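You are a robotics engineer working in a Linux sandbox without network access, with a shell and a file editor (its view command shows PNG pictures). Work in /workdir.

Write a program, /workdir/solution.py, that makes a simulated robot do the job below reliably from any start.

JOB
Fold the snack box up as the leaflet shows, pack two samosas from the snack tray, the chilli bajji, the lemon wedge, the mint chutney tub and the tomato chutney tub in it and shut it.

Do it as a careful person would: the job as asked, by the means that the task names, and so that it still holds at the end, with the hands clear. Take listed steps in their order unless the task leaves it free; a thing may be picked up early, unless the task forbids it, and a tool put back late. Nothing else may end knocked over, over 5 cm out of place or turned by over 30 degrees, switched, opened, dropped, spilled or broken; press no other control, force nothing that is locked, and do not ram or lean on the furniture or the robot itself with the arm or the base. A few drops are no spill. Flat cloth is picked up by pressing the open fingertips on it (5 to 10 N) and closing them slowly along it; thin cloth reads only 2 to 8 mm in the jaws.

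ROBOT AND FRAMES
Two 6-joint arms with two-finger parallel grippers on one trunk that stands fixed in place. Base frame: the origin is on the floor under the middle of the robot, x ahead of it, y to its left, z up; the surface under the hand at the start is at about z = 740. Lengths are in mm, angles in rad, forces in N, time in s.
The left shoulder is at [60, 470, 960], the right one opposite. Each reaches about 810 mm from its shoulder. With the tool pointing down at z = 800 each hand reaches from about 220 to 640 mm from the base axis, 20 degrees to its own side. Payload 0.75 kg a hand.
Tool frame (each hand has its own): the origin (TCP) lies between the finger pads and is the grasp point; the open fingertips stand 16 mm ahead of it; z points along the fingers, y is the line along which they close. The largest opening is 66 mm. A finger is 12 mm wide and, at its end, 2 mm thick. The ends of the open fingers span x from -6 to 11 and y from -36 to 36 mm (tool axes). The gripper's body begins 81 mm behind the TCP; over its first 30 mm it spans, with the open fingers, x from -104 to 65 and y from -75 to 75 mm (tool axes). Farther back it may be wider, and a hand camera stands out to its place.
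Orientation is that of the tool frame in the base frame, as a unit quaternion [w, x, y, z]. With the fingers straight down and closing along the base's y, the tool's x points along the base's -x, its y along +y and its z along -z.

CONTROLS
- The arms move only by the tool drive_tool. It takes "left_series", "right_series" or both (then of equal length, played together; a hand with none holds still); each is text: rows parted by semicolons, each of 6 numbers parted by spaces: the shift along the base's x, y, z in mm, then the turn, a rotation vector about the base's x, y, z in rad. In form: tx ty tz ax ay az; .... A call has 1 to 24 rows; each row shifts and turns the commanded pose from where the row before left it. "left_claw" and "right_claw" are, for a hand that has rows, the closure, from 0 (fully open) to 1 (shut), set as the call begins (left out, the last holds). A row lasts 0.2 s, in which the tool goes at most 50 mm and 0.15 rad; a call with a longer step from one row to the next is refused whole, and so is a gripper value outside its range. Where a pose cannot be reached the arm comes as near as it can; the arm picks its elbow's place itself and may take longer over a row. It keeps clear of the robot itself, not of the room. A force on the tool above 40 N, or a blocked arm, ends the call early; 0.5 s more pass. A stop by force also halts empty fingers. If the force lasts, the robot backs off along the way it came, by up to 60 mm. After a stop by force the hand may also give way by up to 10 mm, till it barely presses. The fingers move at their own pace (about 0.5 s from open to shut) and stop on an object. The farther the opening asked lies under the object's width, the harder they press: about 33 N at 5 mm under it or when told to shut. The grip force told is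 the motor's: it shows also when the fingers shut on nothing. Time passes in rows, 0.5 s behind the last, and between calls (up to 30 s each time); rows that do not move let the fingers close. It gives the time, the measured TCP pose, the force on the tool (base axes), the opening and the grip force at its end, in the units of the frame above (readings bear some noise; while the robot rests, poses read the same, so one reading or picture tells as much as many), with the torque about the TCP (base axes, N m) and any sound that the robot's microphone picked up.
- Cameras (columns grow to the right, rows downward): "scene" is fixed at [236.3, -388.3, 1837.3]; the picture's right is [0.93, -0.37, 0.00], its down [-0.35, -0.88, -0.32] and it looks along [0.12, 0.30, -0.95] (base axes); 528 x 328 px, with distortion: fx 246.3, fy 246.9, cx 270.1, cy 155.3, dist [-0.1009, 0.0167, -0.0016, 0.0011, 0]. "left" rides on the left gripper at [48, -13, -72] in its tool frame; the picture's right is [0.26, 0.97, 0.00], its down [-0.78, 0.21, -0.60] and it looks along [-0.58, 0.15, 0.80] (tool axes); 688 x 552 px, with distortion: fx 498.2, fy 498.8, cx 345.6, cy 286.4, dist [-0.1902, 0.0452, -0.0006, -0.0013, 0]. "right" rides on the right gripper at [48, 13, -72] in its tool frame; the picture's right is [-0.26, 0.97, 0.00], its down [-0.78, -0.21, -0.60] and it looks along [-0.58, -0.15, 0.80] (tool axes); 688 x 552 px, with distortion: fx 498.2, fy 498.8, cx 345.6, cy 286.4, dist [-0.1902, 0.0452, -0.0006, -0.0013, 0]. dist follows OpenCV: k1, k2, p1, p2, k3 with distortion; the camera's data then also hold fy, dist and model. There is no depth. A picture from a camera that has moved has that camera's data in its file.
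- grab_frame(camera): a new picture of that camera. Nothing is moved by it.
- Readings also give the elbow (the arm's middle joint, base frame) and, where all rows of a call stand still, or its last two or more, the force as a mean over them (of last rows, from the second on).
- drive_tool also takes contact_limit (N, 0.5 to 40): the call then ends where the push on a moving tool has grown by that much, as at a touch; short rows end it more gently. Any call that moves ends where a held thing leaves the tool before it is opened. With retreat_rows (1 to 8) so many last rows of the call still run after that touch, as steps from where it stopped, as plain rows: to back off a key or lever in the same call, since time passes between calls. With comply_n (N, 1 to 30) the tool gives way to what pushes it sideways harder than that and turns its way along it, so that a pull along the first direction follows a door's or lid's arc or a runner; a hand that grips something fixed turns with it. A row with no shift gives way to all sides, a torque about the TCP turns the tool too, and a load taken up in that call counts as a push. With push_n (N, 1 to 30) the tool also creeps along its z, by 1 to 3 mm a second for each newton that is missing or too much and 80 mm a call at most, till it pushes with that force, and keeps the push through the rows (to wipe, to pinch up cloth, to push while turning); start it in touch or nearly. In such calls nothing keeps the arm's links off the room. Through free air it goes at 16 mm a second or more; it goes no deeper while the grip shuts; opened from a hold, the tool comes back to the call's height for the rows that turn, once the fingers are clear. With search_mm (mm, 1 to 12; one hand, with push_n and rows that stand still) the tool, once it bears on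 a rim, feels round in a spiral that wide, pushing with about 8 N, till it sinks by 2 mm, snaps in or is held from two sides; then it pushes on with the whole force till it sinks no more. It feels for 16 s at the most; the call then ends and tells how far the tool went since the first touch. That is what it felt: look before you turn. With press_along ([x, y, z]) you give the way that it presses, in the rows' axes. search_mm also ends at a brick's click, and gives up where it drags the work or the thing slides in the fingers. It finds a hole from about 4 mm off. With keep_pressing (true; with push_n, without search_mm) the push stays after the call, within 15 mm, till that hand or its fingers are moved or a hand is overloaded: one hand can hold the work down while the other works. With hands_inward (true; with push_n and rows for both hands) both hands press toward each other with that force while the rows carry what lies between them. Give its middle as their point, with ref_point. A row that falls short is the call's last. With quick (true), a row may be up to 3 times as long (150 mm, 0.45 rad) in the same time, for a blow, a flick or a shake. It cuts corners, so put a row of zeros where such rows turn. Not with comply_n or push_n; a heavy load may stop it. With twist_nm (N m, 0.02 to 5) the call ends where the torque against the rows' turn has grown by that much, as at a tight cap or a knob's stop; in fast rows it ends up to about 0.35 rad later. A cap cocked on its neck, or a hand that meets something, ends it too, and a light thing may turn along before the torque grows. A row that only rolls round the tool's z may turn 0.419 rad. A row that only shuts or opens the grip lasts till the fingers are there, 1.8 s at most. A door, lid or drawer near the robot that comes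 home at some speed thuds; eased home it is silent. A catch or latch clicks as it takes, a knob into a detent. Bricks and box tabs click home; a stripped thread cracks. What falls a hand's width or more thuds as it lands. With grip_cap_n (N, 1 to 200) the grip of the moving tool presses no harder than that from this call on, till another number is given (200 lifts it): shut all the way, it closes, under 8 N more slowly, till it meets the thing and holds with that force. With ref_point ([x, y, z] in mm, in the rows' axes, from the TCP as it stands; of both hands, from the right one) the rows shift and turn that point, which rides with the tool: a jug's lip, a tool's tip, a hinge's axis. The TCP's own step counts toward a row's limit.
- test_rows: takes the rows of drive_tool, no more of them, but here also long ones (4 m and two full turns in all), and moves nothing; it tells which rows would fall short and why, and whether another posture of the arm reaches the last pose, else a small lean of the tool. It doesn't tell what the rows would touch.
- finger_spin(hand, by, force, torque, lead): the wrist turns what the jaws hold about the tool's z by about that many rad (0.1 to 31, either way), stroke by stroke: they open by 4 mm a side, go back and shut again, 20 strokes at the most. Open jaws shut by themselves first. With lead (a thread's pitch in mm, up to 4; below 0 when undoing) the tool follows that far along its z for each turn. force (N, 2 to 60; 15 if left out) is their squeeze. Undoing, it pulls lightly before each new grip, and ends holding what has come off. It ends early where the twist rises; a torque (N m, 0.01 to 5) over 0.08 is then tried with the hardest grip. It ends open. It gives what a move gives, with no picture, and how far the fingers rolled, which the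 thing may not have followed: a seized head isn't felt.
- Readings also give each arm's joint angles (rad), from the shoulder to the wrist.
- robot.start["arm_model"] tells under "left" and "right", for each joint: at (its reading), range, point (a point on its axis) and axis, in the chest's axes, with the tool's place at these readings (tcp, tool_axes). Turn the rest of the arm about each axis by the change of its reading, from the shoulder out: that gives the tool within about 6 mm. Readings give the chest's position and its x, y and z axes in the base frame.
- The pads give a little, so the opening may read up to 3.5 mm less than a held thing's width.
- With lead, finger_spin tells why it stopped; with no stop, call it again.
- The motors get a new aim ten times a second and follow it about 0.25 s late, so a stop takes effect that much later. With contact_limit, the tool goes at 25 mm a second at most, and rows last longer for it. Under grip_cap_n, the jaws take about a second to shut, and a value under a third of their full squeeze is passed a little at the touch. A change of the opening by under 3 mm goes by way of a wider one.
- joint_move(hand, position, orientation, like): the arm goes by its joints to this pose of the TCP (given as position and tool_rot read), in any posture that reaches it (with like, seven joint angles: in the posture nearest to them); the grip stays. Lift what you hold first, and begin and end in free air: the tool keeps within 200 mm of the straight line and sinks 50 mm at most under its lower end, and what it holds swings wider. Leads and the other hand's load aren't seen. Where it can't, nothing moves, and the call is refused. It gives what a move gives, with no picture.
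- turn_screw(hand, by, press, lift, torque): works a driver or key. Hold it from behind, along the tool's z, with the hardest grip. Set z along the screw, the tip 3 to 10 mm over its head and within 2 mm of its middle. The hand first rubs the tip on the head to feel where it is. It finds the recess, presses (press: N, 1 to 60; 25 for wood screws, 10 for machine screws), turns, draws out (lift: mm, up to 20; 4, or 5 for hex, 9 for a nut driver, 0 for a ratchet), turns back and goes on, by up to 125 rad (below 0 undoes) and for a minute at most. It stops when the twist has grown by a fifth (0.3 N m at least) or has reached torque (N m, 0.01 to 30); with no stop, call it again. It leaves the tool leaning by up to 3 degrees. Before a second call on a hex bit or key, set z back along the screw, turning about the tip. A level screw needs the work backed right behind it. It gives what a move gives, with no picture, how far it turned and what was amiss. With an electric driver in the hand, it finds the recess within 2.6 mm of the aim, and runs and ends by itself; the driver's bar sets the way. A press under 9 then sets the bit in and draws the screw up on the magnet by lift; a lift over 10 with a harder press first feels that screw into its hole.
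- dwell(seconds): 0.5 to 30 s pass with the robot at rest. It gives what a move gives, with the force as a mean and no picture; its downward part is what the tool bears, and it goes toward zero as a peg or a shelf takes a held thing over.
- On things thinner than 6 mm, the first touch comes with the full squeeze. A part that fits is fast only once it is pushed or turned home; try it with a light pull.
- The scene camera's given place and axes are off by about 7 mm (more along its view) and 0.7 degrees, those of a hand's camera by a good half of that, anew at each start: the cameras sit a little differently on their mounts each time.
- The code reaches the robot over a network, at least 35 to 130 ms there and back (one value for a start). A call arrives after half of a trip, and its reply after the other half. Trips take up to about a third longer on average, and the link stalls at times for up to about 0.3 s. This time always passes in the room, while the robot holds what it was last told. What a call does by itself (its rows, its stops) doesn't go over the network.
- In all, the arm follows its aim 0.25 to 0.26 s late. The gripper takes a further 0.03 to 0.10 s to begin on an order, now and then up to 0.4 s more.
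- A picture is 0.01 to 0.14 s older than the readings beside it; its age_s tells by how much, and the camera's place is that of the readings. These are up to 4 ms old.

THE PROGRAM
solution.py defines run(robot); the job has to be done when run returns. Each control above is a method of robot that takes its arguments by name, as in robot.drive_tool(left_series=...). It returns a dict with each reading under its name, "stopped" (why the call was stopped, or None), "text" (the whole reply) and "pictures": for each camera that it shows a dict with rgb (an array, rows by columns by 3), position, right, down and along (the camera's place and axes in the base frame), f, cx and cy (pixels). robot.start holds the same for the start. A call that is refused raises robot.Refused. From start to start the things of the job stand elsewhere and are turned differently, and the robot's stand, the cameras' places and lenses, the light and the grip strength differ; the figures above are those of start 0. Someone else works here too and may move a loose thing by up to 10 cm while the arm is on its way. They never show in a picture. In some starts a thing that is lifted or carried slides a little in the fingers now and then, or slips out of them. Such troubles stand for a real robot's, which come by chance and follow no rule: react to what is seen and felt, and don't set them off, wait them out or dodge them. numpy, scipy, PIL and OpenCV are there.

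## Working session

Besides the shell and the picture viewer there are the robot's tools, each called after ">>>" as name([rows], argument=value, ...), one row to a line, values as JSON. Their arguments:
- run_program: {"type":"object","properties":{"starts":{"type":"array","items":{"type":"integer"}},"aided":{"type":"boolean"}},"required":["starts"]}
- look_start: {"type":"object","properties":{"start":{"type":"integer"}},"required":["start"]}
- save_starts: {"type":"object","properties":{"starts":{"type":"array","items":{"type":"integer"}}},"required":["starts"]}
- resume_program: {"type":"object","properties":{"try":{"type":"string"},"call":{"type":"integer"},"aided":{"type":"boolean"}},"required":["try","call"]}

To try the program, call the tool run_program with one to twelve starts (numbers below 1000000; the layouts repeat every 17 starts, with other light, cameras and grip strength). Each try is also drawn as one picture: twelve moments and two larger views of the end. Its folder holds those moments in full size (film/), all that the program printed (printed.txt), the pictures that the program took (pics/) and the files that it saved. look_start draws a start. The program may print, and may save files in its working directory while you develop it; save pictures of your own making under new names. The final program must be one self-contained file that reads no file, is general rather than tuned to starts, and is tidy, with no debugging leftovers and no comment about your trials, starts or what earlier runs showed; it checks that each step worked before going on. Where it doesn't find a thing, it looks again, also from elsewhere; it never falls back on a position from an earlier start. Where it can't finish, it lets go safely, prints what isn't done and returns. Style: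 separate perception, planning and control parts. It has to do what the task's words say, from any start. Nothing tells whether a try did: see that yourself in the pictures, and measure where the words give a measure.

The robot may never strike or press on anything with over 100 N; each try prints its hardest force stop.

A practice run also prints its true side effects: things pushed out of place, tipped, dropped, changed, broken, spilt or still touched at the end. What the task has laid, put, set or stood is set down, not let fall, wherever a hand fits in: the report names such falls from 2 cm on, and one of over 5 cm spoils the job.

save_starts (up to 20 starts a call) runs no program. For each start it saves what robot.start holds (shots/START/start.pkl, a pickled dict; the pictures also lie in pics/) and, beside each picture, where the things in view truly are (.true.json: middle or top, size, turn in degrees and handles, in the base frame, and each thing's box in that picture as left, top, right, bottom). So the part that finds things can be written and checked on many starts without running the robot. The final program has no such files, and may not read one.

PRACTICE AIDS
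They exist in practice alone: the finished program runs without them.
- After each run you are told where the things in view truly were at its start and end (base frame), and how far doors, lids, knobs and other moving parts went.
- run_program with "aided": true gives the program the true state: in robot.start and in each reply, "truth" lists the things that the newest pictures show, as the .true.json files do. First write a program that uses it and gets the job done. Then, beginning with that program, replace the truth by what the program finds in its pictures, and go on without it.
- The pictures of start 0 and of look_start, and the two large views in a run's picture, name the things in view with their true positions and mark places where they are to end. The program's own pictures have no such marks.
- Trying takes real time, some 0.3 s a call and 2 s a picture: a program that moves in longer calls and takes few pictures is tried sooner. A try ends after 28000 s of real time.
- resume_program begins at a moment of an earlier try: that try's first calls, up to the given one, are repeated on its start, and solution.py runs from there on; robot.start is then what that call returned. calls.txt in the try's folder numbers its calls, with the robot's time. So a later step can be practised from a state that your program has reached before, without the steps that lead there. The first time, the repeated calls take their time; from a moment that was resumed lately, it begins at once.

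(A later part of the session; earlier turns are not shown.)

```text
truly, at the end (base frame, mm): snack box middle [379.0, 18.0, 741.0], turned 179.0 degrees; samosa middle [423.0, 59.0, 761.0], turned -151.0 degrees; snack box inside top [379.0, 17.0, 743.0], turned 179.0 degrees; samosa middle [353.0, 72.0, 761.0], turned -30.0 degrees; chilli bajji middle [406.0, 16.0, 755.0], turned 176.0 degrees; lemon wedge middle [324.0, 17.0, 754.0], turned -1.0 degrees; mint chutney tub middle [411.0, -37.0, 758.0], turned -22.0 degrees; tomato chutney tub middle [341.0, -34.0, 758.0], turned 99.0 degrees; snack box lid flap middle [375.0, -261.0, 901.0], turned to 51.6 degrees (shut 90.0, open 0.0); snack box right lid wing middle [288.0, -180.0, 840.0], turned to 100.4 degrees (shut 90.0, open 0.0); snack box lid middle [376.0, -191.0, 823.0], turned to 10.3 degrees (shut 90.0, open 0.0); snack box left lid wing middle [465.0, -183.0, 840.0], turned to 99.4 degrees (shut 90.0, open 0.0); snack tray middle [543.0, 406.0, 746.0], turned -150.0 degrees; snack box wall top middle [381.0, 112.0, 789.0], turned to 91.8 degrees (shut 90.0, open 0.0); snack box front wall middle [381.0, 115.0, 766.0], turned to 89.4 degrees (shut 90.0, open 0.0); snack box inner wall middle [381.0, 108.0, 766.0], turned to 87.3 degrees (shut 90.0, open 0.0)
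truly, parts that move: snack box back wall turns from 90 (shut) to 0 (open) degrees: -0 at the start, -1.7 to 81 on the way, 29.3 at the end; snack box right back ear turns from 90 (shut) to 0 (open) degrees: 0 at the start, -10.8 to 149.6 on the way, 88.2 at the end; snack box lid turns from 90 (shut) to 0 (open) degrees: 0 at the start, -1 to 29.6 on the way, 10.3 at the end; snack box left back ear turns from 90 (shut) to 0 (open) degrees: 0 at the start, -7.2 to 148.9 on the way, 87.7 at the end; snack box right lid wing turns from 90 (shut) to 0 (open) degrees: 0 at the start, 0 to 168 on the way, 100.4 at the end; snack box right side turns from 90 (shut) to 0 (open) degrees: 0 at the start, 0 to 139.7 on the way, 91 at the end; snack box left lid wing turns from 90 (shut) to 0 (open) degrees: 0 at the start, 0 to 165.9 on the way, 99.4 at the end; snack box wall top turns from 90 (shut) to 0 (open) degrees: -0 at the start, -0 to 97.8 on the way, 91.8 at the end

start 21: the program ran to its end; ended at 1217 s after 517 calls; force stops 0; side effects: none; picture: runs/066_start21/film.png
truly, at the start (base frame, mm): snack box middle [380.0, -4.0, 741.0], turned 174.0 degrees; samosa middle [682.0, 363.0, 762.0], turned 165.0 degrees; snack box inside top [380.0, -6.0, 743.0], turned 174.0 degrees; samosa middle [749.0, 357.0, 762.0], turned 105.0 degrees; chilli bajji middle [601.0, 301.0, 756.0], turned -165.0 degrees; lemon wedge middle [581.0, 356.0, 755.0], turned -155.0 degrees; mint chutney tub middle [533.0, -470.0, 755.0], turned -131.0 degrees; tomato chutney tub middle [537.0, -384.0, 755.0], turned -121.0 degrees; snack box right back ear middle [248.0, -112.0, 741.0], turned to 0.0 degrees (shut 90.0, open 0.0); snack box right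 side middle [260.0, 8.0, 741.0], turned to 0.0 degrees (shut 90.0, open 0.0); snack box back wall middle [368.0, -125.0, 741.0], turned to -0.0 degrees (shut 90.0, open 0.0); snack box right lid wing middle [246.0, -232.0, 741.0], turned to 0.0 degrees (shut 90.0, open 0.0); snack box lid middle [356.0, -239.0, 741.0], turned to 0.0 degrees (shut 90.0, open 0.0); snack box right front ear middle [272.0, 129.0, 741.0], turned to -0.0 degrees (shut 90.0, open 0.0); snack box front wall middle [392.0, 116.0, 741.0], turned to -0.0 degrees (shut 90.0, open 0.0); snack box left back ear middle [488.0, -136.0, 741.0], turned to 0.0 degrees (shut 90.0, open 0.0)
truly, at the end (base frame, mm): snack box wall top middle [394.0, 100.0, 790.0], turned to 90.0 degrees (shut 90.0, open 0.0); snack box front wall middle [394.0, 103.0, 766.0], turned to 89.4 degrees (shut 90.0, open 0.0); snack box inner wall middle [394.0, 96.0, 766.0], turned to 89.1 degrees (shut 90.0, open 0.0); snack box lid flap middle [393.0, 92.0, 765.0], turned to 85.7 degrees (shut 90.0, open 0.0); snack box back wall middle [382.0, -91.0, 766.0], turned to 87.5 degrees (shut 90.0, open 0.0); snack tray middle [662.0, 348.0, 746.0], turned 105.0 degrees
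truly, parts that move: snack box right back ear turns from 90 (shut) to 0 (open) degrees: 0 at the start, -18.7 to 150 on the way, 89.4 at the end; snack box right side turns from 90 (shut) to 0 (open) degrees: 0 at the start, 0 to 142.8 on the way, 89.2 at the end; snack box back wall turns from 90 (shut) to 0 (open) degrees: -0 at the start, -1.7 to 90.5 on the way, 87.5 at the end; snack box right lid wing turns from 90 (shut) to 0 (open) degrees: 0 at the start, 0 to 172 on the way, 97.1 at the end; snack box lid turns from 90 (shut) to 0 (open) degrees: 0 at the start, -1 to 94 on the way, 94 at the end; snack box right front ear turns from 90 (shut) to 0 (open) degrees: -0 at the start, -7 to 149.9 on the way, 89.6 at the end; snack box front wall turns from 90 (shut) to 0 (open) degrees: -0 at the start, -0 to 90.6 on the way, 89.4 at the end; snack box left back ear turns from 90 (shut) to 0 (open) degrees: 0 at the start, -10.6 to 148.7 on the way, 89.5 at the end

start 26: the program ran to its end; ended at 1478 s after 628 calls; force stops 0; side effects: none; picture: runs/066_start26/film.png
truly, at the start (base frame, mm): snack box middle [362.0, -20.0, 741.0], turned 165.0 degrees; samosa middle [375.0, 367.0, 762.0], turned -128.0 degrees; snack box inside top [361.0, -22.0, 743.0], turned 165.0 degrees; samosa middle [406.0, 426.0, 762.0], turned 172.0 degrees; chilli bajji middle [400.0, 268.0, 756.0], turned -98.0 degrees; lemon wedge middle [342.0, 271.0, 755.0], turned -88.0 degrees; mint chutney tub middle [549.0, -372.0, 755.0], turned -14.0 degrees; tomato chutney tub middle [376.0, -478.0, 755.0], turned -30.0 degrees; snack box inner wall middle [408.0, 148.0, 741.0], turned to 0.0 degrees (shut 90.0, open 0.0); snack box wall top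 middle [401.0, 122.0, 741.0], turned to -0.0 degrees (shut 90.0, open 0.0); snack tray middle [380.0, 337.0, 746.0], turned 172.0 degrees; snack box front wall middle [394.0, 96.0, 741.0], turned to -0.0 degrees (shut 90.0, open 0.0); snack box back wall middle [329.0, -137.0, 741.0], turned to -0.0 degrees (shut 90.0, open 0.0); snack box right front ear middle [278.0, 130.0, 741.0], turned to -0.0 degrees (shut 90.0, open 0.0); snack box right back ear middle [214.0, -104.0, 741.0], turned to 0.0 degrees (shut 90.0, open 0.0); snack box left back ear middle [446.0, -168.0, 741.0], turned to 0.0 degrees (shut 90.0, open 0.0)
truly, at the end (base frame, mm): snack box middle [384.0, 23.0, 741.0], turned 180.0 degrees; snack box inside top [384.0, 21.0, 743.0], turned 180.0 degrees; snack tray middle [378.0, 338.0, 746.0], turned 173.0 degrees; snack box wall top middle [385.0, 117.0, 789.0], turned to 91.1 degrees (shut 90.0, open 0.0); snack box front wall middle [385.0, 120.0, 766.0], turned to 89.4 degrees (shut 90.0, open 0.0); snack box inner wall middle [385.0, 113.0, 766.0], turned to 88.1 degrees (shut 90.0, open 0.0); snack box lid flap middle [385.0, 108.0, 768.0], turned to 86.5 degrees (shut 90.0, open 0.0); snack box back wall middle [384.0, -75.0, 766.0], turned to 87.4 degrees (shut 90.0, open 0.0); snack box lid middle [384.0, 16.0, 789.0], turned to 93.2 degrees (shut 90.0, open 0.0); snack box right side middle [288.0, 24.0, 766.0], turned to 89.3 degrees (shut 90.0, open 0.0); snack box right lid wing middle [295.0, 20.0, 770.0], turned to 98.3 degrees (shut 90.0, open 0.0)
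truly, parts that move: snack box inner wall turns from 90 (shut) to 0 (open) degrees: 0 at the start, 0 to 106.3 on the way, 88.1 at the end; snack box wall top turns from 90 (shut) to 0 (open) degrees: -0 at the start, -0 to 97.9 on the way, 91.1 at the end; snack box front wall turns from 90 (shut) to 0 (open) degrees: -0 at the start, -0 to 90.6 on the way, 89.4 at the end; snack box back wall turns from 90 (shut) to 0 (open) degrees: -0 at the start, -1.2 to 90.5 on the way, 87.4 at the end; snack box right front ear turns from 90 (shut) to 0 (open) degrees: -0 at the start, -5.6 to 149.8 on the way, 89.6 at the end; snack box right back ear turns from 90 (shut) to 0 (open) degrees: 0 at the start, -17.7 to 149.7 on the way, 89.4 at the end; snack box left back ear turns from 90 (shut) to 0 (open) degrees: 0 at the start, -6.7 to 149.6 on the way, 89.5 at the end; snack box lid flap turns from 90 (shut) to 0 (open) degrees: 0 at the start, -16.7 to 96.2 on the way, 86.5 at the end

start 18: the program ran to its end; ended at 1249 s after 535 calls; force stops 0; side effects: none; picture: runs/066_start18/film.png
truly, at the start (base frame, mm): snack box middle [469.0, 71.0, 741.0], turned -179.0 degrees; samosa middle [437.0, 501.0, 762.0], turned 178.0 degrees; snack box inside top [469.0, 70.0, 743.0], turned -179.0 degrees; samosa middle [504.0, 510.0, 762.0], turned 118.0 degrees; chilli bajji middle [371.0, 423.0, 756.0], turned -152.0 degrees; lemon wedge middle [340.0, 472.0, 755.0], turned -142.0 degrees; mint chutney tub middle [467.0, -361.0, 755.0], turned 55.0 degrees; tomato chutney tub middle [414.0, -472.0, 755.0], turned 47.0 degrees; snack box right back ear middle [351.0, -52.0, 741.0], turned to 0.0 degrees (shut 90.0, open 0.0); snack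 box right side middle [348.0, 69.0, 741.0], turned to 0.0 degrees (shut 90.0, open 0.0); snack box back wall middle [472.0, -49.0, 741.0], turned to -0.0 degrees (shut 90.0, open 0.0); snack box right lid wing middle [364.0, -171.0, 741.0], turned to 0.0 degrees (shut 90.0, open 0.0); snack box lid middle [475.0, -165.0, 741.0], turned to 0.0 degrees (shut 90.0, open 0.0); snack tray middle [415.0, 479.0, 746.0], turned 118.0 degrees; snack box right front ear middle [345.0, 191.0, 741.0], turned to -0.0 degrees (shut 90.0, open 0.0); snack box inner wall middle [465.0, 246.0, 741.0], turned to 0.0 degrees (shut 90.0, open 0.0)
truly, at the end (base frame, mm): snack box middle [391.0, 21.0, 741.0], turned 174.0 degrees; snack box inside top [391.0, 19.0, 743.0], turned 174.0 degrees; snack tray middle [417.0, 478.0, 746.0], turned 120.0 degrees; snack box wall top middle [401.0, 114.0, 789.0], turned to 91.3 degrees (shut 90.0, open 0.0); snack box front wall middle [401.0, 117.0, 766.0], turned to 89.4 degrees (shut 90.0, open 0.0); snack box inner wall middle [401.0, 110.0, 766.0], turned to 87.9 degrees (shut 90.0, open 0.0); snack box lid flap middle [400.0, 106.0, 765.0], turned to 85.6 degrees (shut 90.0, open 0.0); snack box back wall middle [382.0, -76.0, 766.0], turned to 87.5 degrees (shut 90.0, open 0.0); snack box right side middle [295.0, 31.0, 766.0], turned to 89.5 degrees (shut 90.0, open 0.0); snack box right lid wing middle [302.0, 26.0, 768.0], turned to 97.3 degrees (shut 90.0, open 0.0); snack box lid middle [391.0, 14.0, 787.0], turned to 94.1 degrees (shut 90.0, open 0.0)
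truly, parts that move: snack box right back ear turns from 90 (shut) to 0 (open) degrees: 0 at the start, -14 to 147.3 on the way, 89.4 at the end; snack box right side turns from 90 (shut) to 0 (open) degrees: 0 at the start, 0 to 141.3 on the way, 89.5 at the end; snack box back wall turns from 90 (shut) to 0 (open) degrees: -0 at the start, -1.8 to 90.5 on the way, 87.5 at the end; snack box right lid wing turns from 90 (shut) to 0 (open) degrees: 0 at the start, 0 to 165.4 on the way, 97.3 at the end; snack box lid turns from 90 (shut) to 0 (open) degrees: 0 at the start, -3.5 to 94.1 on the way, 94.1 at the end; snack box right front ear turns from 90 (shut) to 0 (open) degrees: -0 at the start, -0.7 to 149.1 on the way, 89.6 at the end; snack box inner wall turns from 90 (shut) to 0 (open) degrees: 0 at the start, 0 to 109.1 on the way, 87.9 at the end; snack box lid flap turns from 90 (shut) to 0 (open) degrees: 0 at the start, -25.8 to 93.9 on the way, 85.6 at the end

start 23: the program ran to its end; ended at 417 s after 237 calls; force stops 0; side effects: none; picture: runs/066_start23/film.png
truly, at the start (base frame, mm): snack box middle [332.0, 39.0, 741.0], turned 174.0 degrees; samosa middle [391.0, 365.0, 762.0], turned -40.0 degrees; snack box inside top [332.0, 37.0, 743.0], turned 174.0 degrees; samosa middle [333.0, 399.0, 762.0], turned -100.0 degrees; chilli bajji middle [490.0, 386.0, 756.0], turned -10.0 degrees; lemon wedge middle [485.0, 329.0, 755.0], turned 0.0 degrees; mint chutney tub middle [263.0, -388.0, 755.0], turned -67.0 degrees; tomato chutney tub middle [377.0, -389.0, 755.0], turned -102.0 degrees; snack tray middle [421.0, 369.0, 746.0], turned -100.0 degrees; snack box inner wall middle [351.0, 213.0, 741.0],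 turned to 0.0 degrees (shut 90.0, open 0.0); snack box wall top middle [348.0, 186.0, 741.0], turned to -0.0 degrees (shut 90.0, open 0.0); snack box front wall middle [345.0, 159.0, 741.0], turned to -0.0 degrees (shut 90.0, open 0.0); snack box left front ear middle [465.0, 147.0, 741.0], turned to -0.0 degrees (shut 90.0, open 0.0); snack box back wall middle [319.0, -81.0, 741.0], turned to -0.0 degrees (shut 90.0, open 0.0); snack box right back ear middle [200.0, -68.0, 741.0], turned to 0.0 degrees (shut 90.0, open 0.0); snack box right front ear middle [226.0, 173.0, 741.0], turned to -0.0 degrees (shut 90.0, open 0.0)
truly, at the end (base frame, mm): snack box middle [332.0, 39.0, 741.0], turned 174.0 degrees; samosa middle [391.0, 365.0, 762.0], turned -40.0 degrees; snack box inside top [332.0, 37.0, 743.0], turned 174.0 degrees; samosa middle [333.0, 399.0, 762.0], turned -100.0 degrees; chilli bajji middle [490.0, 386.0, 756.0], turned -10.0 degrees; lemon wedge middle [485.0, 329.0, 755.0], turned 0.0 degrees; mint chutney tub middle [263.0, -388.0, 755.0], turned -67.0 degrees; tomato chutney tub middle [377.0, -389.0, 755.0], turned -102.0 degrees; snack tray middle [421.0, 369.0, 746.0], turned -100.0 degrees; snack box lid flap middle [295.0, -307.0, 741.0], turned to 0.0 degrees (shut 90.0, open 0.0); snack box inner wall middle [351.0, 213.0, 741.0], turned to 0.0 degrees (shut 90.0, open 0.0); snack box lid middle [307.0, -196.0, 741.0], turned to 0.0 degrees (shut 90.0, open 0.0); snack box wall top middle [348.0, 186.0, 741.0], turned to -0.0 degrees (shut 90.0, open 0.0); snack box left lid wing middle [417.0, -211.0, 741.0], turned to 0.0 degrees (shut 90.0, open 0.0); snack box front wall middle [345.0, 159.0, 741.0], turned to -0.0 degrees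 (shut 90.0, open 0.0); snack box right front ear middle [226.0, 173.0, 741.0], turned to -0.0 degrees (shut 90.0, open 0.0)
truly, parts that move: snack box inner wall turns from 90 (shut) to 0 (open) degrees: 0 at the start, 0 to 0 on the way, 0 at the end; snack box wall top turns from 90 (shut) to 0 (open) degrees: -0 at the start, -0 to -0 on the way, -0 at the end; snack box front wall turns from 90 (shut) to 0 (open) degrees: -0 at the start, -0 to -0 on the way, -0 at the end; snack box left front ear turns from 90 (shut) to 0 (open) degrees: -0 at the start, -0 to -0 on the way, -0 at the end; snack box back wall turns from 90 (shut) to 0 (open) degrees: -0 at the start, -0 to -0 on the way, -0 at the end; snack box right back ear turns from 90 (shut) to 0 (open) degrees: 0 at the start, 0 to 0 on the way, 0 at the end; snack box right front ear turns from 90 (shut) to 0 (open) degrees: -0 at the start, -0 to -0 on the way, -0 at the end; snack box lid flap turns from 90 (shut) to 0 (open) degrees: 0 at the start, 0 to 0 on the way, 0 at the end

start 24: the program ran to its end; ended at 1511 s after 608 calls; force stops 2, the hardest at 40 N; side effects: none; picture: runs/066_start24/film.png
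truly, at the start (base frame, mm): snack box middle [359.0, -87.0, 741.0], turned -161.0 degrees; samosa middle [406.0, 247.0, 762.0], turned -28.0 degrees; snack box inside top [359.0, -88.0, 743.0], turned -161.0 degrees; samosa middle [456.0, 292.0, 762.0], turned 32.0 degrees; chilli bajji middle [467.0, 393.0, 756.0], turned 62.0 degrees; lemon wedge middle [519.0, 370.0, 755.0], turned 72.0 degrees; mint chutney tub middle [627.0, -444.0, 755.0], turned 63.0 degrees; tomato chutney tub middle [336.0, -577.0, 755.0], turned -10.0 degrees; snack box right side middle [245.0, -126.0, 741.0], turned to 0.0 degrees (shut 90.0, open 0.0); snack box back wall middle [398.0, -201.0, 741.0], turned to -0.0 degrees (shut 90.0, open 0.0); snack box right back ear middle [284.0, -239.0, 741.0], turned to 0.0 degrees (shut 90.0, open 0.0); snack box inner wall middle [302.0, 79.0, 741.0], turned to 0.0 degrees (shut 90.0, open 0.0); snack box wall top middle [311.0, 54.0, 741.0], turned to -0.0 degrees (shut 90.0, open 0.0); snack box front wall middle [320.0, 28.0, 741.0], turned to -0.0 degrees (shut 90.0, open 0.0); snack box left side middle [473.0, -47.0, 741.0], turned to 0.0 degrees (shut 90.0, open 0.0); snack box right front ear middle [205.0, -10.0, 741.0], turned to -0.0 degrees (shut 90.0, open 0.0)
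truly, at the end (base frame, mm): snack box middle [409.0, 77.0, 741.0], turned 177.0 degrees; snack tray middle [469.0, 325.0, 746.0], turned -29.0 degrees; snack box lid flap middle [414.0, 161.0, 808.0], turned to 87.9 degrees (shut 90.0, open 0.0); snack box wall top middle [415.0, 171.0, 789.0], turned to 94.9 degrees (shut 90.0, open 0.0); snack box front wall middle [415.0, 174.0, 766.0], turned to 89.4 degrees (shut 90.0, open 0.0); snack box inner wall middle [414.0, 167.0, 765.0], turned to 84.3 degrees (shut 90.0, open 0.0); snack box right lid wing middle [319.0, 80.0, 791.0], turned to 95.7 degrees (shut 90.0, open 0.0); snack box right side middle [313.0, 83.0, 766.0], turned to 89.8 degrees (shut 90.0, open 0.0); snack box lid middle [409.0, 67.0, 808.0], turned to 81.8 degrees (shut 90.0, open 0.0); snack box left lid wing middle [500.0, 69.0, 791.0], turned to 93.1 degrees (shut 90.0, open 0.0); snack box left side middle [505.0, 72.0, 766.0], turned to 90.9 degrees (shut 90.0, open 0.0)
truly, parts that move: snack box right side turns from 90 (shut) to 0 (open) degrees: 0 at the start, 0 to 143.5 on the way, 89.8 at the end; snack box back wall turns from 90 (shut) to 0 (open) degrees: -0 at the start, -1 to 88.5 on the way, 86.3 at the end; snack box right back ear turns from 90 (shut) to 0 (open) degrees: 0 at the start, -20.5 to 150.3 on the way, 89.3 at the end; snack box inner wall turns from 90 (shut) to 0 (open) degrees: 0 at the start, 0 to 100.5 on the way, 84.3 at the end; snack box wall top turns from 90 (shut) to 0 (open) degrees: -0 at the start, -0 to 98.1 on the way, 94.9 at the end; snack box front wall turns from 90 (shut) to 0 (open) degrees: -0 at the start, -0 to 90.6 on the way, 89.4 at the end; snack box left side turns from 90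 (shut) to 0 (open) degrees: 0 at the start, 0 to 139 on the way, 90.9 at the end; snack box right front ear turns from 90 (shut) to 0 (open) degrees: -0 at the start, -8.1 to 149.2 on the way, 89.6 at the end

start 27: the program ran to its end; ended at 1392 s after 571 calls; force stops 3, the hardest at 42 N; side effects: none; picture: runs/066_start27/film.png
truly, at the start (base frame, mm): snack box middle [419.0, 44.0, 741.0], turned -176.0 degrees; samosa middle [577.0, 458.0, 762.0], turned -146.0 degrees; snack box inside top [419.0, 43.0, 743.0], turned -176.0 degrees; samosa middle [594.0, 393.0, 762.0], turned -86.0 degrees; chilli bajji middle [678.0, 337.0, 756.0], turned -56.0 degrees; lemon wedge middle [634.0, 300.0, 755.0], turned -46.0 degrees; mint chutney tub middle [360.0, -512.0, 755.0], turned -71.0 degrees; tomato chutney tub middle [368.0, -385.0, 755.0], turned 74.0 degrees; snack box right back ear middle [307.0, -84.0, 741.0], turned to 0.0 degrees (shut 90.0, open 0.0); snack box back wall middle [428.0, -76.0, 741.0], turned to -0.0 degrees (shut 90.0, open 0.0); snack box right side middle [299.0, 36.0, 741.0], turned to 0.0 degrees (shut 90.0, open 0.0); snack box inner wall middle [407.0, 219.0, 741.0], turned to 0.0 degrees (shut 90.0, open 0.0); snack box right lid wing middle [325.0, -202.0, 741.0], turned to 0.0 degrees (shut 90.0, open 0.0); snack box wall top middle [409.0, 192.0, 741.0], turned to -0.0 degrees (shut 90.0, open 0.0); snack box lid middle [435.0, -192.0, 741.0], turned to 0.0 degrees (shut 90.0, open 0.0); snack box front wall middle [411.0, 165.0, 741.0], turned to -0.0 degrees (shut 90.0, open 0.0)
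truly, at the end (base frame, mm): snack box middle [390.0, 41.0, 741.0], turned 172.0 degrees; snack box lid flap middle [403.0, 124.0, 808.0], turned to 87.8 degrees (shut 90.0, open 0.0); snack box wall top middle [404.0, 133.0, 789.0], turned to 95.0 degrees (shut 90.0, open 0.0); snack box front wall middle [405.0, 137.0, 766.0], turned to 89.4 degrees (shut 90.0, open 0.0); snack box inner wall middle [404.0, 130.0, 765.0], turned to 84.1 degrees (shut 90.0, open 0.0); snack tray middle [613.0, 370.0, 746.0], turned -144.0 degrees; snack box right lid wing middle [301.0, 51.0, 791.0], turned to 96.4 degrees (shut 90.0, open 0.0); snack box back wall middle [376.0, -56.0, 766.0], turned to 86.3 degrees (shut 90.0, open 0.0); snack box right side middle [295.0, 55.0, 766.0], turned to 89.8 degrees (shut 90.0, open 0.0); snack box lid middle [389.0, 31.0, 808.0], turned to 81.8 degrees (shut 90.0, open 0.0)
truly, parts that move: snack box right back ear turns from 90 (shut) to 0 (open) degrees: 0 at the start, -13.8 to 149.9 on the way, 89.3 at the end; snack box back wall turns from 90 (shut) to 0 (open) degrees: -0 at the start, -0.8 to 90.5 on the way, 86.3 at the end; snack box right side turns from 90 (shut) to 0 (open) degrees: 0 at the start, 0 to 141.2 on the way, 89.8 at the end; snack box inner wall turns from 90 (shut) to 0 (open) degrees: 0 at the start, 0 to 110.3 on the way, 84.1 at the end; snack box right lid wing turns from 90 (shut) to 0 (open) degrees: 0 at the start, 0 to 164 on the way, 96.4 at the end; snack box wall top turns from 90 (shut) to 0 (open) degrees: -0 at the start, -0 to 97.4 on the way, 95 at the end; snack box lid turns from 90 (shut) to 0 (open) degrees: 0 at the start, -1 to 82 on the way, 81.8 at the end; snack box front wall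 turns from 90 (shut) to 0 (open) degrees: -0 at the start, -0 to 90.6 on the way, 89.4 at the end

start 28: the program ran to its end; ended at 1502 s after 646 calls; force stops 3, the hardest at 40 N; side effects: none; picture: runs/066_start28/film.png
truly, at the start (base frame, mm): snack box middle [472.0, -16.0, 741.0], turned 179.0 degrees; samosa middle [528.0, 332.0, 762.0], turned 45.0 degrees; snack box inside top [472.0, -18.0, 743.0], turned 179.0 degrees; samosa middle [499.0, 393.0, 762.0], turned 105.0 degrees; chilli bajji middle [405.0, 432.0, 756.0], turned 135.0 degrees; lemon wedge middle [442.0, 476.0, 755.0], turned 145.0 degrees; mint chutney tub middle [418.0, -469.0, 755.0], turned 57.0 degrees; tomato chutney tub middle [658.0, -376.0, 755.0], turned -22.0 degrees; snack box right side middle [352.0, -14.0, 741.0], turned to 0.0 degrees (shut 90.0, open 0.0); snack box right back ear middle [350.0, -134.0, 741.0], turned to 0.0 degrees (shut 90.0, open 0.0); snack box right front ear middle [354.0, 109.0, 741.0], turned to -0.0 degrees (shut 90.0, open 0.0); snack box inner wall middle [476.0, 159.0, 741.0], turned to 0.0 degrees (shut 90.0, open 0.0); snack box wall top middle [475.0, 132.0, 741.0], turned to -0.0 degrees (shut 90.0, open 0.0); snack box back wall middle [470.0, -137.0, 741.0], turned to -0.0 degrees (shut 90.0, open 0.0); snack box front wall middle [475.0, 105.0, 741.0], turned to -0.0 degrees (shut 90.0, open 0.0); snack box right lid wing middle [357.0, -253.0, 741.0], turned to 0.0 degrees (shut 90.0, open 0.0)
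truly, at the end (base frame, mm): snack box middle [416.0, 37.0, 741.0], turned 180.0 degrees; snack tray middle [475.0, 408.0, 746.0], turned 46.0 degrees; snack box lid flap middle [416.0, 121.0, 808.0], turned to 87.9 degrees (shut 90.0, open 0.0); snack box wall top middle [416.0, 130.0, 789.0], turned to 95.0 degrees (shut 90.0, open 0.0); snack box front wall middle [416.0, 134.0, 766.0], turned to 89.4 degrees (shut 90.0, open 0.0); snack box inner wall middle [416.0, 127.0, 765.0], turned to 84.7 degrees (shut 90.0, open 0.0); snack box back wall middle [415.0, -61.0, 766.0], turned to 86.3 degrees (shut 90.0, open 0.0); snack box right lid wing middle [326.0, 34.0, 791.0], turned to 98.5 degrees (shut 90.0, open 0.0); snack box lid middle [416.0, 27.0, 808.0], turned to 81.8 degrees (shut 90.0, open 0.0); snack box right side middle [319.0, 37.0, 766.0], turned to 89.8 degrees (shut 90.0, open 0.0)
truly, parts that move: snack box right side turns from 90 (shut) to 0 (open) degrees: 0 at the start, 0 to 141.8 on the way, 89.8 at the end; snack box right back ear turns from 90 (shut) to 0 (open) degrees: 0 at the start, -15.1 to 150.2 on the way, 89.3 at the end; snack box right front ear turns from 90 (shut) to 0 (open) degrees: -0 at the start, -1.6 to 148.6 on the way, 89.6 at the end; snack box inner wall turns from 90 (shut) to 0 (open) degrees: 0 at the start, 0 to 109.7 on the way, 84.7 at the end; snack box wall top turns from 90 (shut) to 0 (open) degrees: -0 at the start, -0 to 98 on the way, 95 at the end; snack box back wall turns from 90 (shut) to 0 (open) degrees: -0 at the start, -1.4 to 90.5 on the way, 86.3 at the end; snack box front wall turns from 90 (shut) to 0 (open) degrees: -0 at the start, -0 to 90.6 on the way, 89.4 at the end; snack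 box right lid wing turns from 90 (shut) to 0 (open) degrees: 0 at the start, 0 to 167.5 on the way, 98.5 at the end

start 30: the program ran to its end; ended at 397 s after 233 calls; force stops 0; side effects: none; picture: runs/066_start30/film.png
truly, at the start (base frame, mm): snack box middle [438.0, -32.0, 741.0], turned 169.0 degrees; samosa middle [488.0, 349.0, 762.0], turned 163.0 degrees; snack box inside top [437.0, -34.0, 743.0], turned 169.0 degrees; samosa middle [555.0, 342.0, 762.0], turned 103.0 degrees; chilli bajji middle [405.0, 290.0, 756.0], turned -167.0 degrees; lemon wedge middle [387.0, 345.0, 755.0], turned -157.0 degrees; mint chutney tub middle [566.0, -440.0, 755.0], turned -9.0 degrees; tomato chutney tub middle [422.0, -486.0, 755.0], turned 140.0 degrees; snack box right front ear middle [343.0, 111.0, 741.0], turned to -0.0 degrees (shut 90.0, open 0.0); snack box inner wall middle [471.0, 139.0, 741.0], turned to 0.0 degrees (shut 90.0, open 0.0); snack box wall top middle [466.0, 113.0, 741.0], turned to -0.0 degrees (shut 90.0, open 0.0); snack box front wall middle [461.0, 86.0, 741.0], turned to -0.0 degrees (shut 90.0, open 0.0); snack tray middle [462.0, 334.0, 746.0], turned 103.0 degrees; snack box right back ear middle [297.0, -128.0, 741.0], turned to 0.0 degrees (shut 90.0, open 0.0); snack box right side middle [319.0, -10.0, 741.0], turned to 0.0 degrees (shut 90.0, open 0.0); snack box back wall middle [415.0, -151.0, 741.0], turned to -0.0 degrees (shut 90.0, open 0.0)
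truly, at the end (base frame, mm): snack box middle [438.0, -32.0, 741.0], turned 169.0 degrees; samosa middle [488.0, 349.0, 762.0], turned 163.0 degrees; snack box inside top [437.0, -34.0, 743.0], turned 169.0 degrees; samosa middle [555.0, 342.0, 762.0], turned 103.0 degrees; lemon wedge middle [387.0, 345.0, 755.0], turned -157.0 degrees; mint chutney tub middle [566.0, -440.0, 755.0], turned -9.0 degrees; tomato chutney tub middle [422.0, -486.0, 755.0], turned 140.0 degrees; snack box lid flap middle [372.0, -373.0, 741.0], turned to 0.0 degrees (shut 90.0, open 0.0); snack tray middle [462.0, 334.0, 746.0], turned 103.0 degrees; snack box lid middle [393.0, -264.0, 741.0], turned to 0.0 degrees (shut 90.0, open 0.0); snack box right lid wing middle [283.0, -247.0, 741.0], turned to 0.0 degrees (shut 90.0, open 0.0); snack box left lid wing middle [501.0, -289.0, 741.0], turned to 0.0 degrees (shut 90.0, open 0.0); snack box back wall middle [415.0, -151.0, 741.0], turned to -0.0 degrees (shut 90.0, open 0.0); snack box right back ear middle [297.0, -128.0, 741.0], turned to 0.0 degrees (shut 90.0, open 0.0); snack box right front ear middle [343.0, 111.0, 741.0], turned to -0.0 degrees (shut 90.0, open 0.0); snack box inner wall middle [471.0, 139.0, 741.0], turned to 0.0 degrees (shut 90.0, open 0.0)
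truly, parts that move: snack box right front ear turns from 90 (shut) to 0 (open) degrees: -0 at the start, -0 to -0 on the way, -0 at the end; snack box inner wall turns from 90 (shut) to 0 (open) degrees: 0 at the start, 0 to 0 on the way, 0 at the end; snack box wall top turns from 90 (shut) to 0 (open) degrees: -0 at the start, -0 to -0 on the way, -0 at the end; snack box front wall turns from 90 (shut) to 0 (open) degrees: -0 at the start, -0 to -0 on the way, -0 at the end; snack box right back ear turns from 90 (shut) to 0 (open) degrees: 0 at the start, 0 to 0 on the way, 0 at the end; snack box right side turns from 90 (shut) to 0 (open) degrees: 0 at the start, 0 to 0 on the way, 0 at the end; snack box back wall turns from 90 (shut) to 0 (open) degrees: -0 at the start, -0 to -0 on the way, -0 at the end; snack box lid flap turns from 90 (shut) to 0 (open) degrees: 0 at the start, 0 to 0 on the way, 0 at the end
```

```bash
cd /workdir; grep -e TROUBLE -e GAVE -e CRASH runs/066_*/dbg.txt | cut -c1-220; wc -l src/*.py
```

```text
runs/066_start23/dbg.txt:[65] TROUBLE not all the things to pack can be seen
runs/066_start23/dbg.txt:[122] TROUBLE not all the things to pack can be seen
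runs/066_start23/dbg.txt:[179] TROUBLE not all the things to pack can be seen
runs/066_start23/dbg.txt:[236] TROUBLE not all the things to pack can be seen
runs/066_start23/dbg.txt:[237] GAVE UP not all the things to pack can be seen
runs/066_start24/dbg.txt:[553] TROUBLE the lid stands at only 80 degrees
runs/066_start24/dbg.txt:[567] TROUBLE an arm was held up (stopped in row 9 (left hand): the force on the tool passed its limit at 40 N (the readings are from after the stop); the commanded pose is now the measured one)
runs/066_start24/dbg.txt:[584] TROUBLE an arm was held up (stopped in row 9 (left hand): the force on the tool passed its limit at 40 N (the readings are from after the stop); the commanded pose is now the measured one)
runs/066_start24/dbg.txt:[608] TROUBLE the lid stands at only 76 degrees
runs/066_start24/dbg.txt:[608] GAVE UP the lid stands at only 76 degrees
runs/066_start25/dbg.txt:[157] TROUBLE the front wall has not gone over
runs/066_start25/dbg.txt:[373] TROUBLE the wing- stands at only 89 degrees
runs/066_start25/dbg.txt:[413] TROUBLE an arm was held up (stopped in row 1 (right hand): the held thing left the tool; the commanded pose is now the measured one)
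runs/066_start26/dbg.txt:[438] TROUBLE the wing- stands at only 89 degrees
runs/066_start27/dbg.txt:[327] TROUBLE the wing- stands at only 89 degrees
runs/066_start27/dbg.txt:[509] TROUBLE an arm was held up (stopped in row 5 (left hand): the force on the tool passed its limit at 42 N (the readings are from after the stop); the commanded pose is now the measured one)
runs/066_start27/dbg.txt:[537] TROUBLE the lid stands at only 69 degrees
runs/066_start27/dbg.txt:[551] TROUBLE an arm was held up (stopped in row 9 (left hand): the force on the tool passed its limit at 40 N (the readings are from after the stop); the commanded pose is now the measured one)
runs/066_start27/dbg.txt:[568] TROUBLE an arm was held up (stopped in row 9 (left hand): the force on the tool passed its limit at 40 N (the readings are from after the stop); the commanded pose is now the measured one)
runs/066_start27/dbg.txt:[571] GAVE UP an arm was held up (stopped in row 9 (left hand): the force on the tool passed its limit at 40 N (the readings are from after the stop); the commanded pose is now the measured one)
runs/066_start28/dbg.txt:[362] TROUBLE the wing+ stands at only 88 degrees
runs/066_start28/dbg.txt:[469] TROUBLE the chilli bajji is not where it was
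runs/066_start28/dbg.txt:[595] TROUBLE the lid stands at only 80 degrees
runs/066_start28/dbg.txt:[609] TROUBLE an arm was held up (stopped in row 9 (left hand): the force on the tool passed its limit at 40 N (the readings are from after the stop); the commanded pose is now the measured one)
runs/066_start28/dbg.txt:[626] TROUBLE an arm was held up (stopped in row 9 (left hand): the force on the tool passed its limit at 40 N (the readings are from after the stop); the commanded pose is now the measured one)
runs/066_start28/dbg.txt:[643] TROUBLE an arm was held up (stopped in row 9 (left hand): the force on the tool passed its limit at 40 N (the readings are from after the stop); the commanded pose is now the measured one)
runs/066_start28/dbg.txt:[646] GAVE UP an arm was held up (stopped in row 9 (left hand): the force on the tool passed its limit at 40 N (the readings are from after the stop); the commanded pose is now the measured one)
runs/066_start30/dbg.txt:[64] TROUBLE not all the things to pack can be seen
runs/066_start30/dbg.txt:[120] TROUBLE not all the things to pack can be seen
runs/066_start30/dbg.txt:[176] TROUBLE not all the things to pack can be seen
runs/066_start30/dbg.txt:[232] TROUBLE not all the things to pack can be seen
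runs/066_start30/dbg.txt:[233] GAVE UP not all the things to pack can be seen
runs/066_start32/dbg.txt:[191] TROUBLE the box does not look as expected
runs/066_start33/dbg.txt:[497] TROUBLE found no way to take hold of the box
runs/066_start33/dbg.txt:[507] TROUBLE found no way to take hold of the box
runs/066_start33/dbg.txt:[517] TROUBLE found no way to take hold of the box
runs/066_start33/dbg.txt:[527] TROUBLE found no way to take hold of the box
runs/066_start33/dbg.txt:[527] GAVE UP found no way to take hold of the box
   403 src/a_geometry.py
   624 src/b_perception.py
   229 src/c_control.py
   315 src/d_planning.py
   323 src/e_folding.py
   136 src/f_packing.py
   799 src/g_job.py
  2829 total
```

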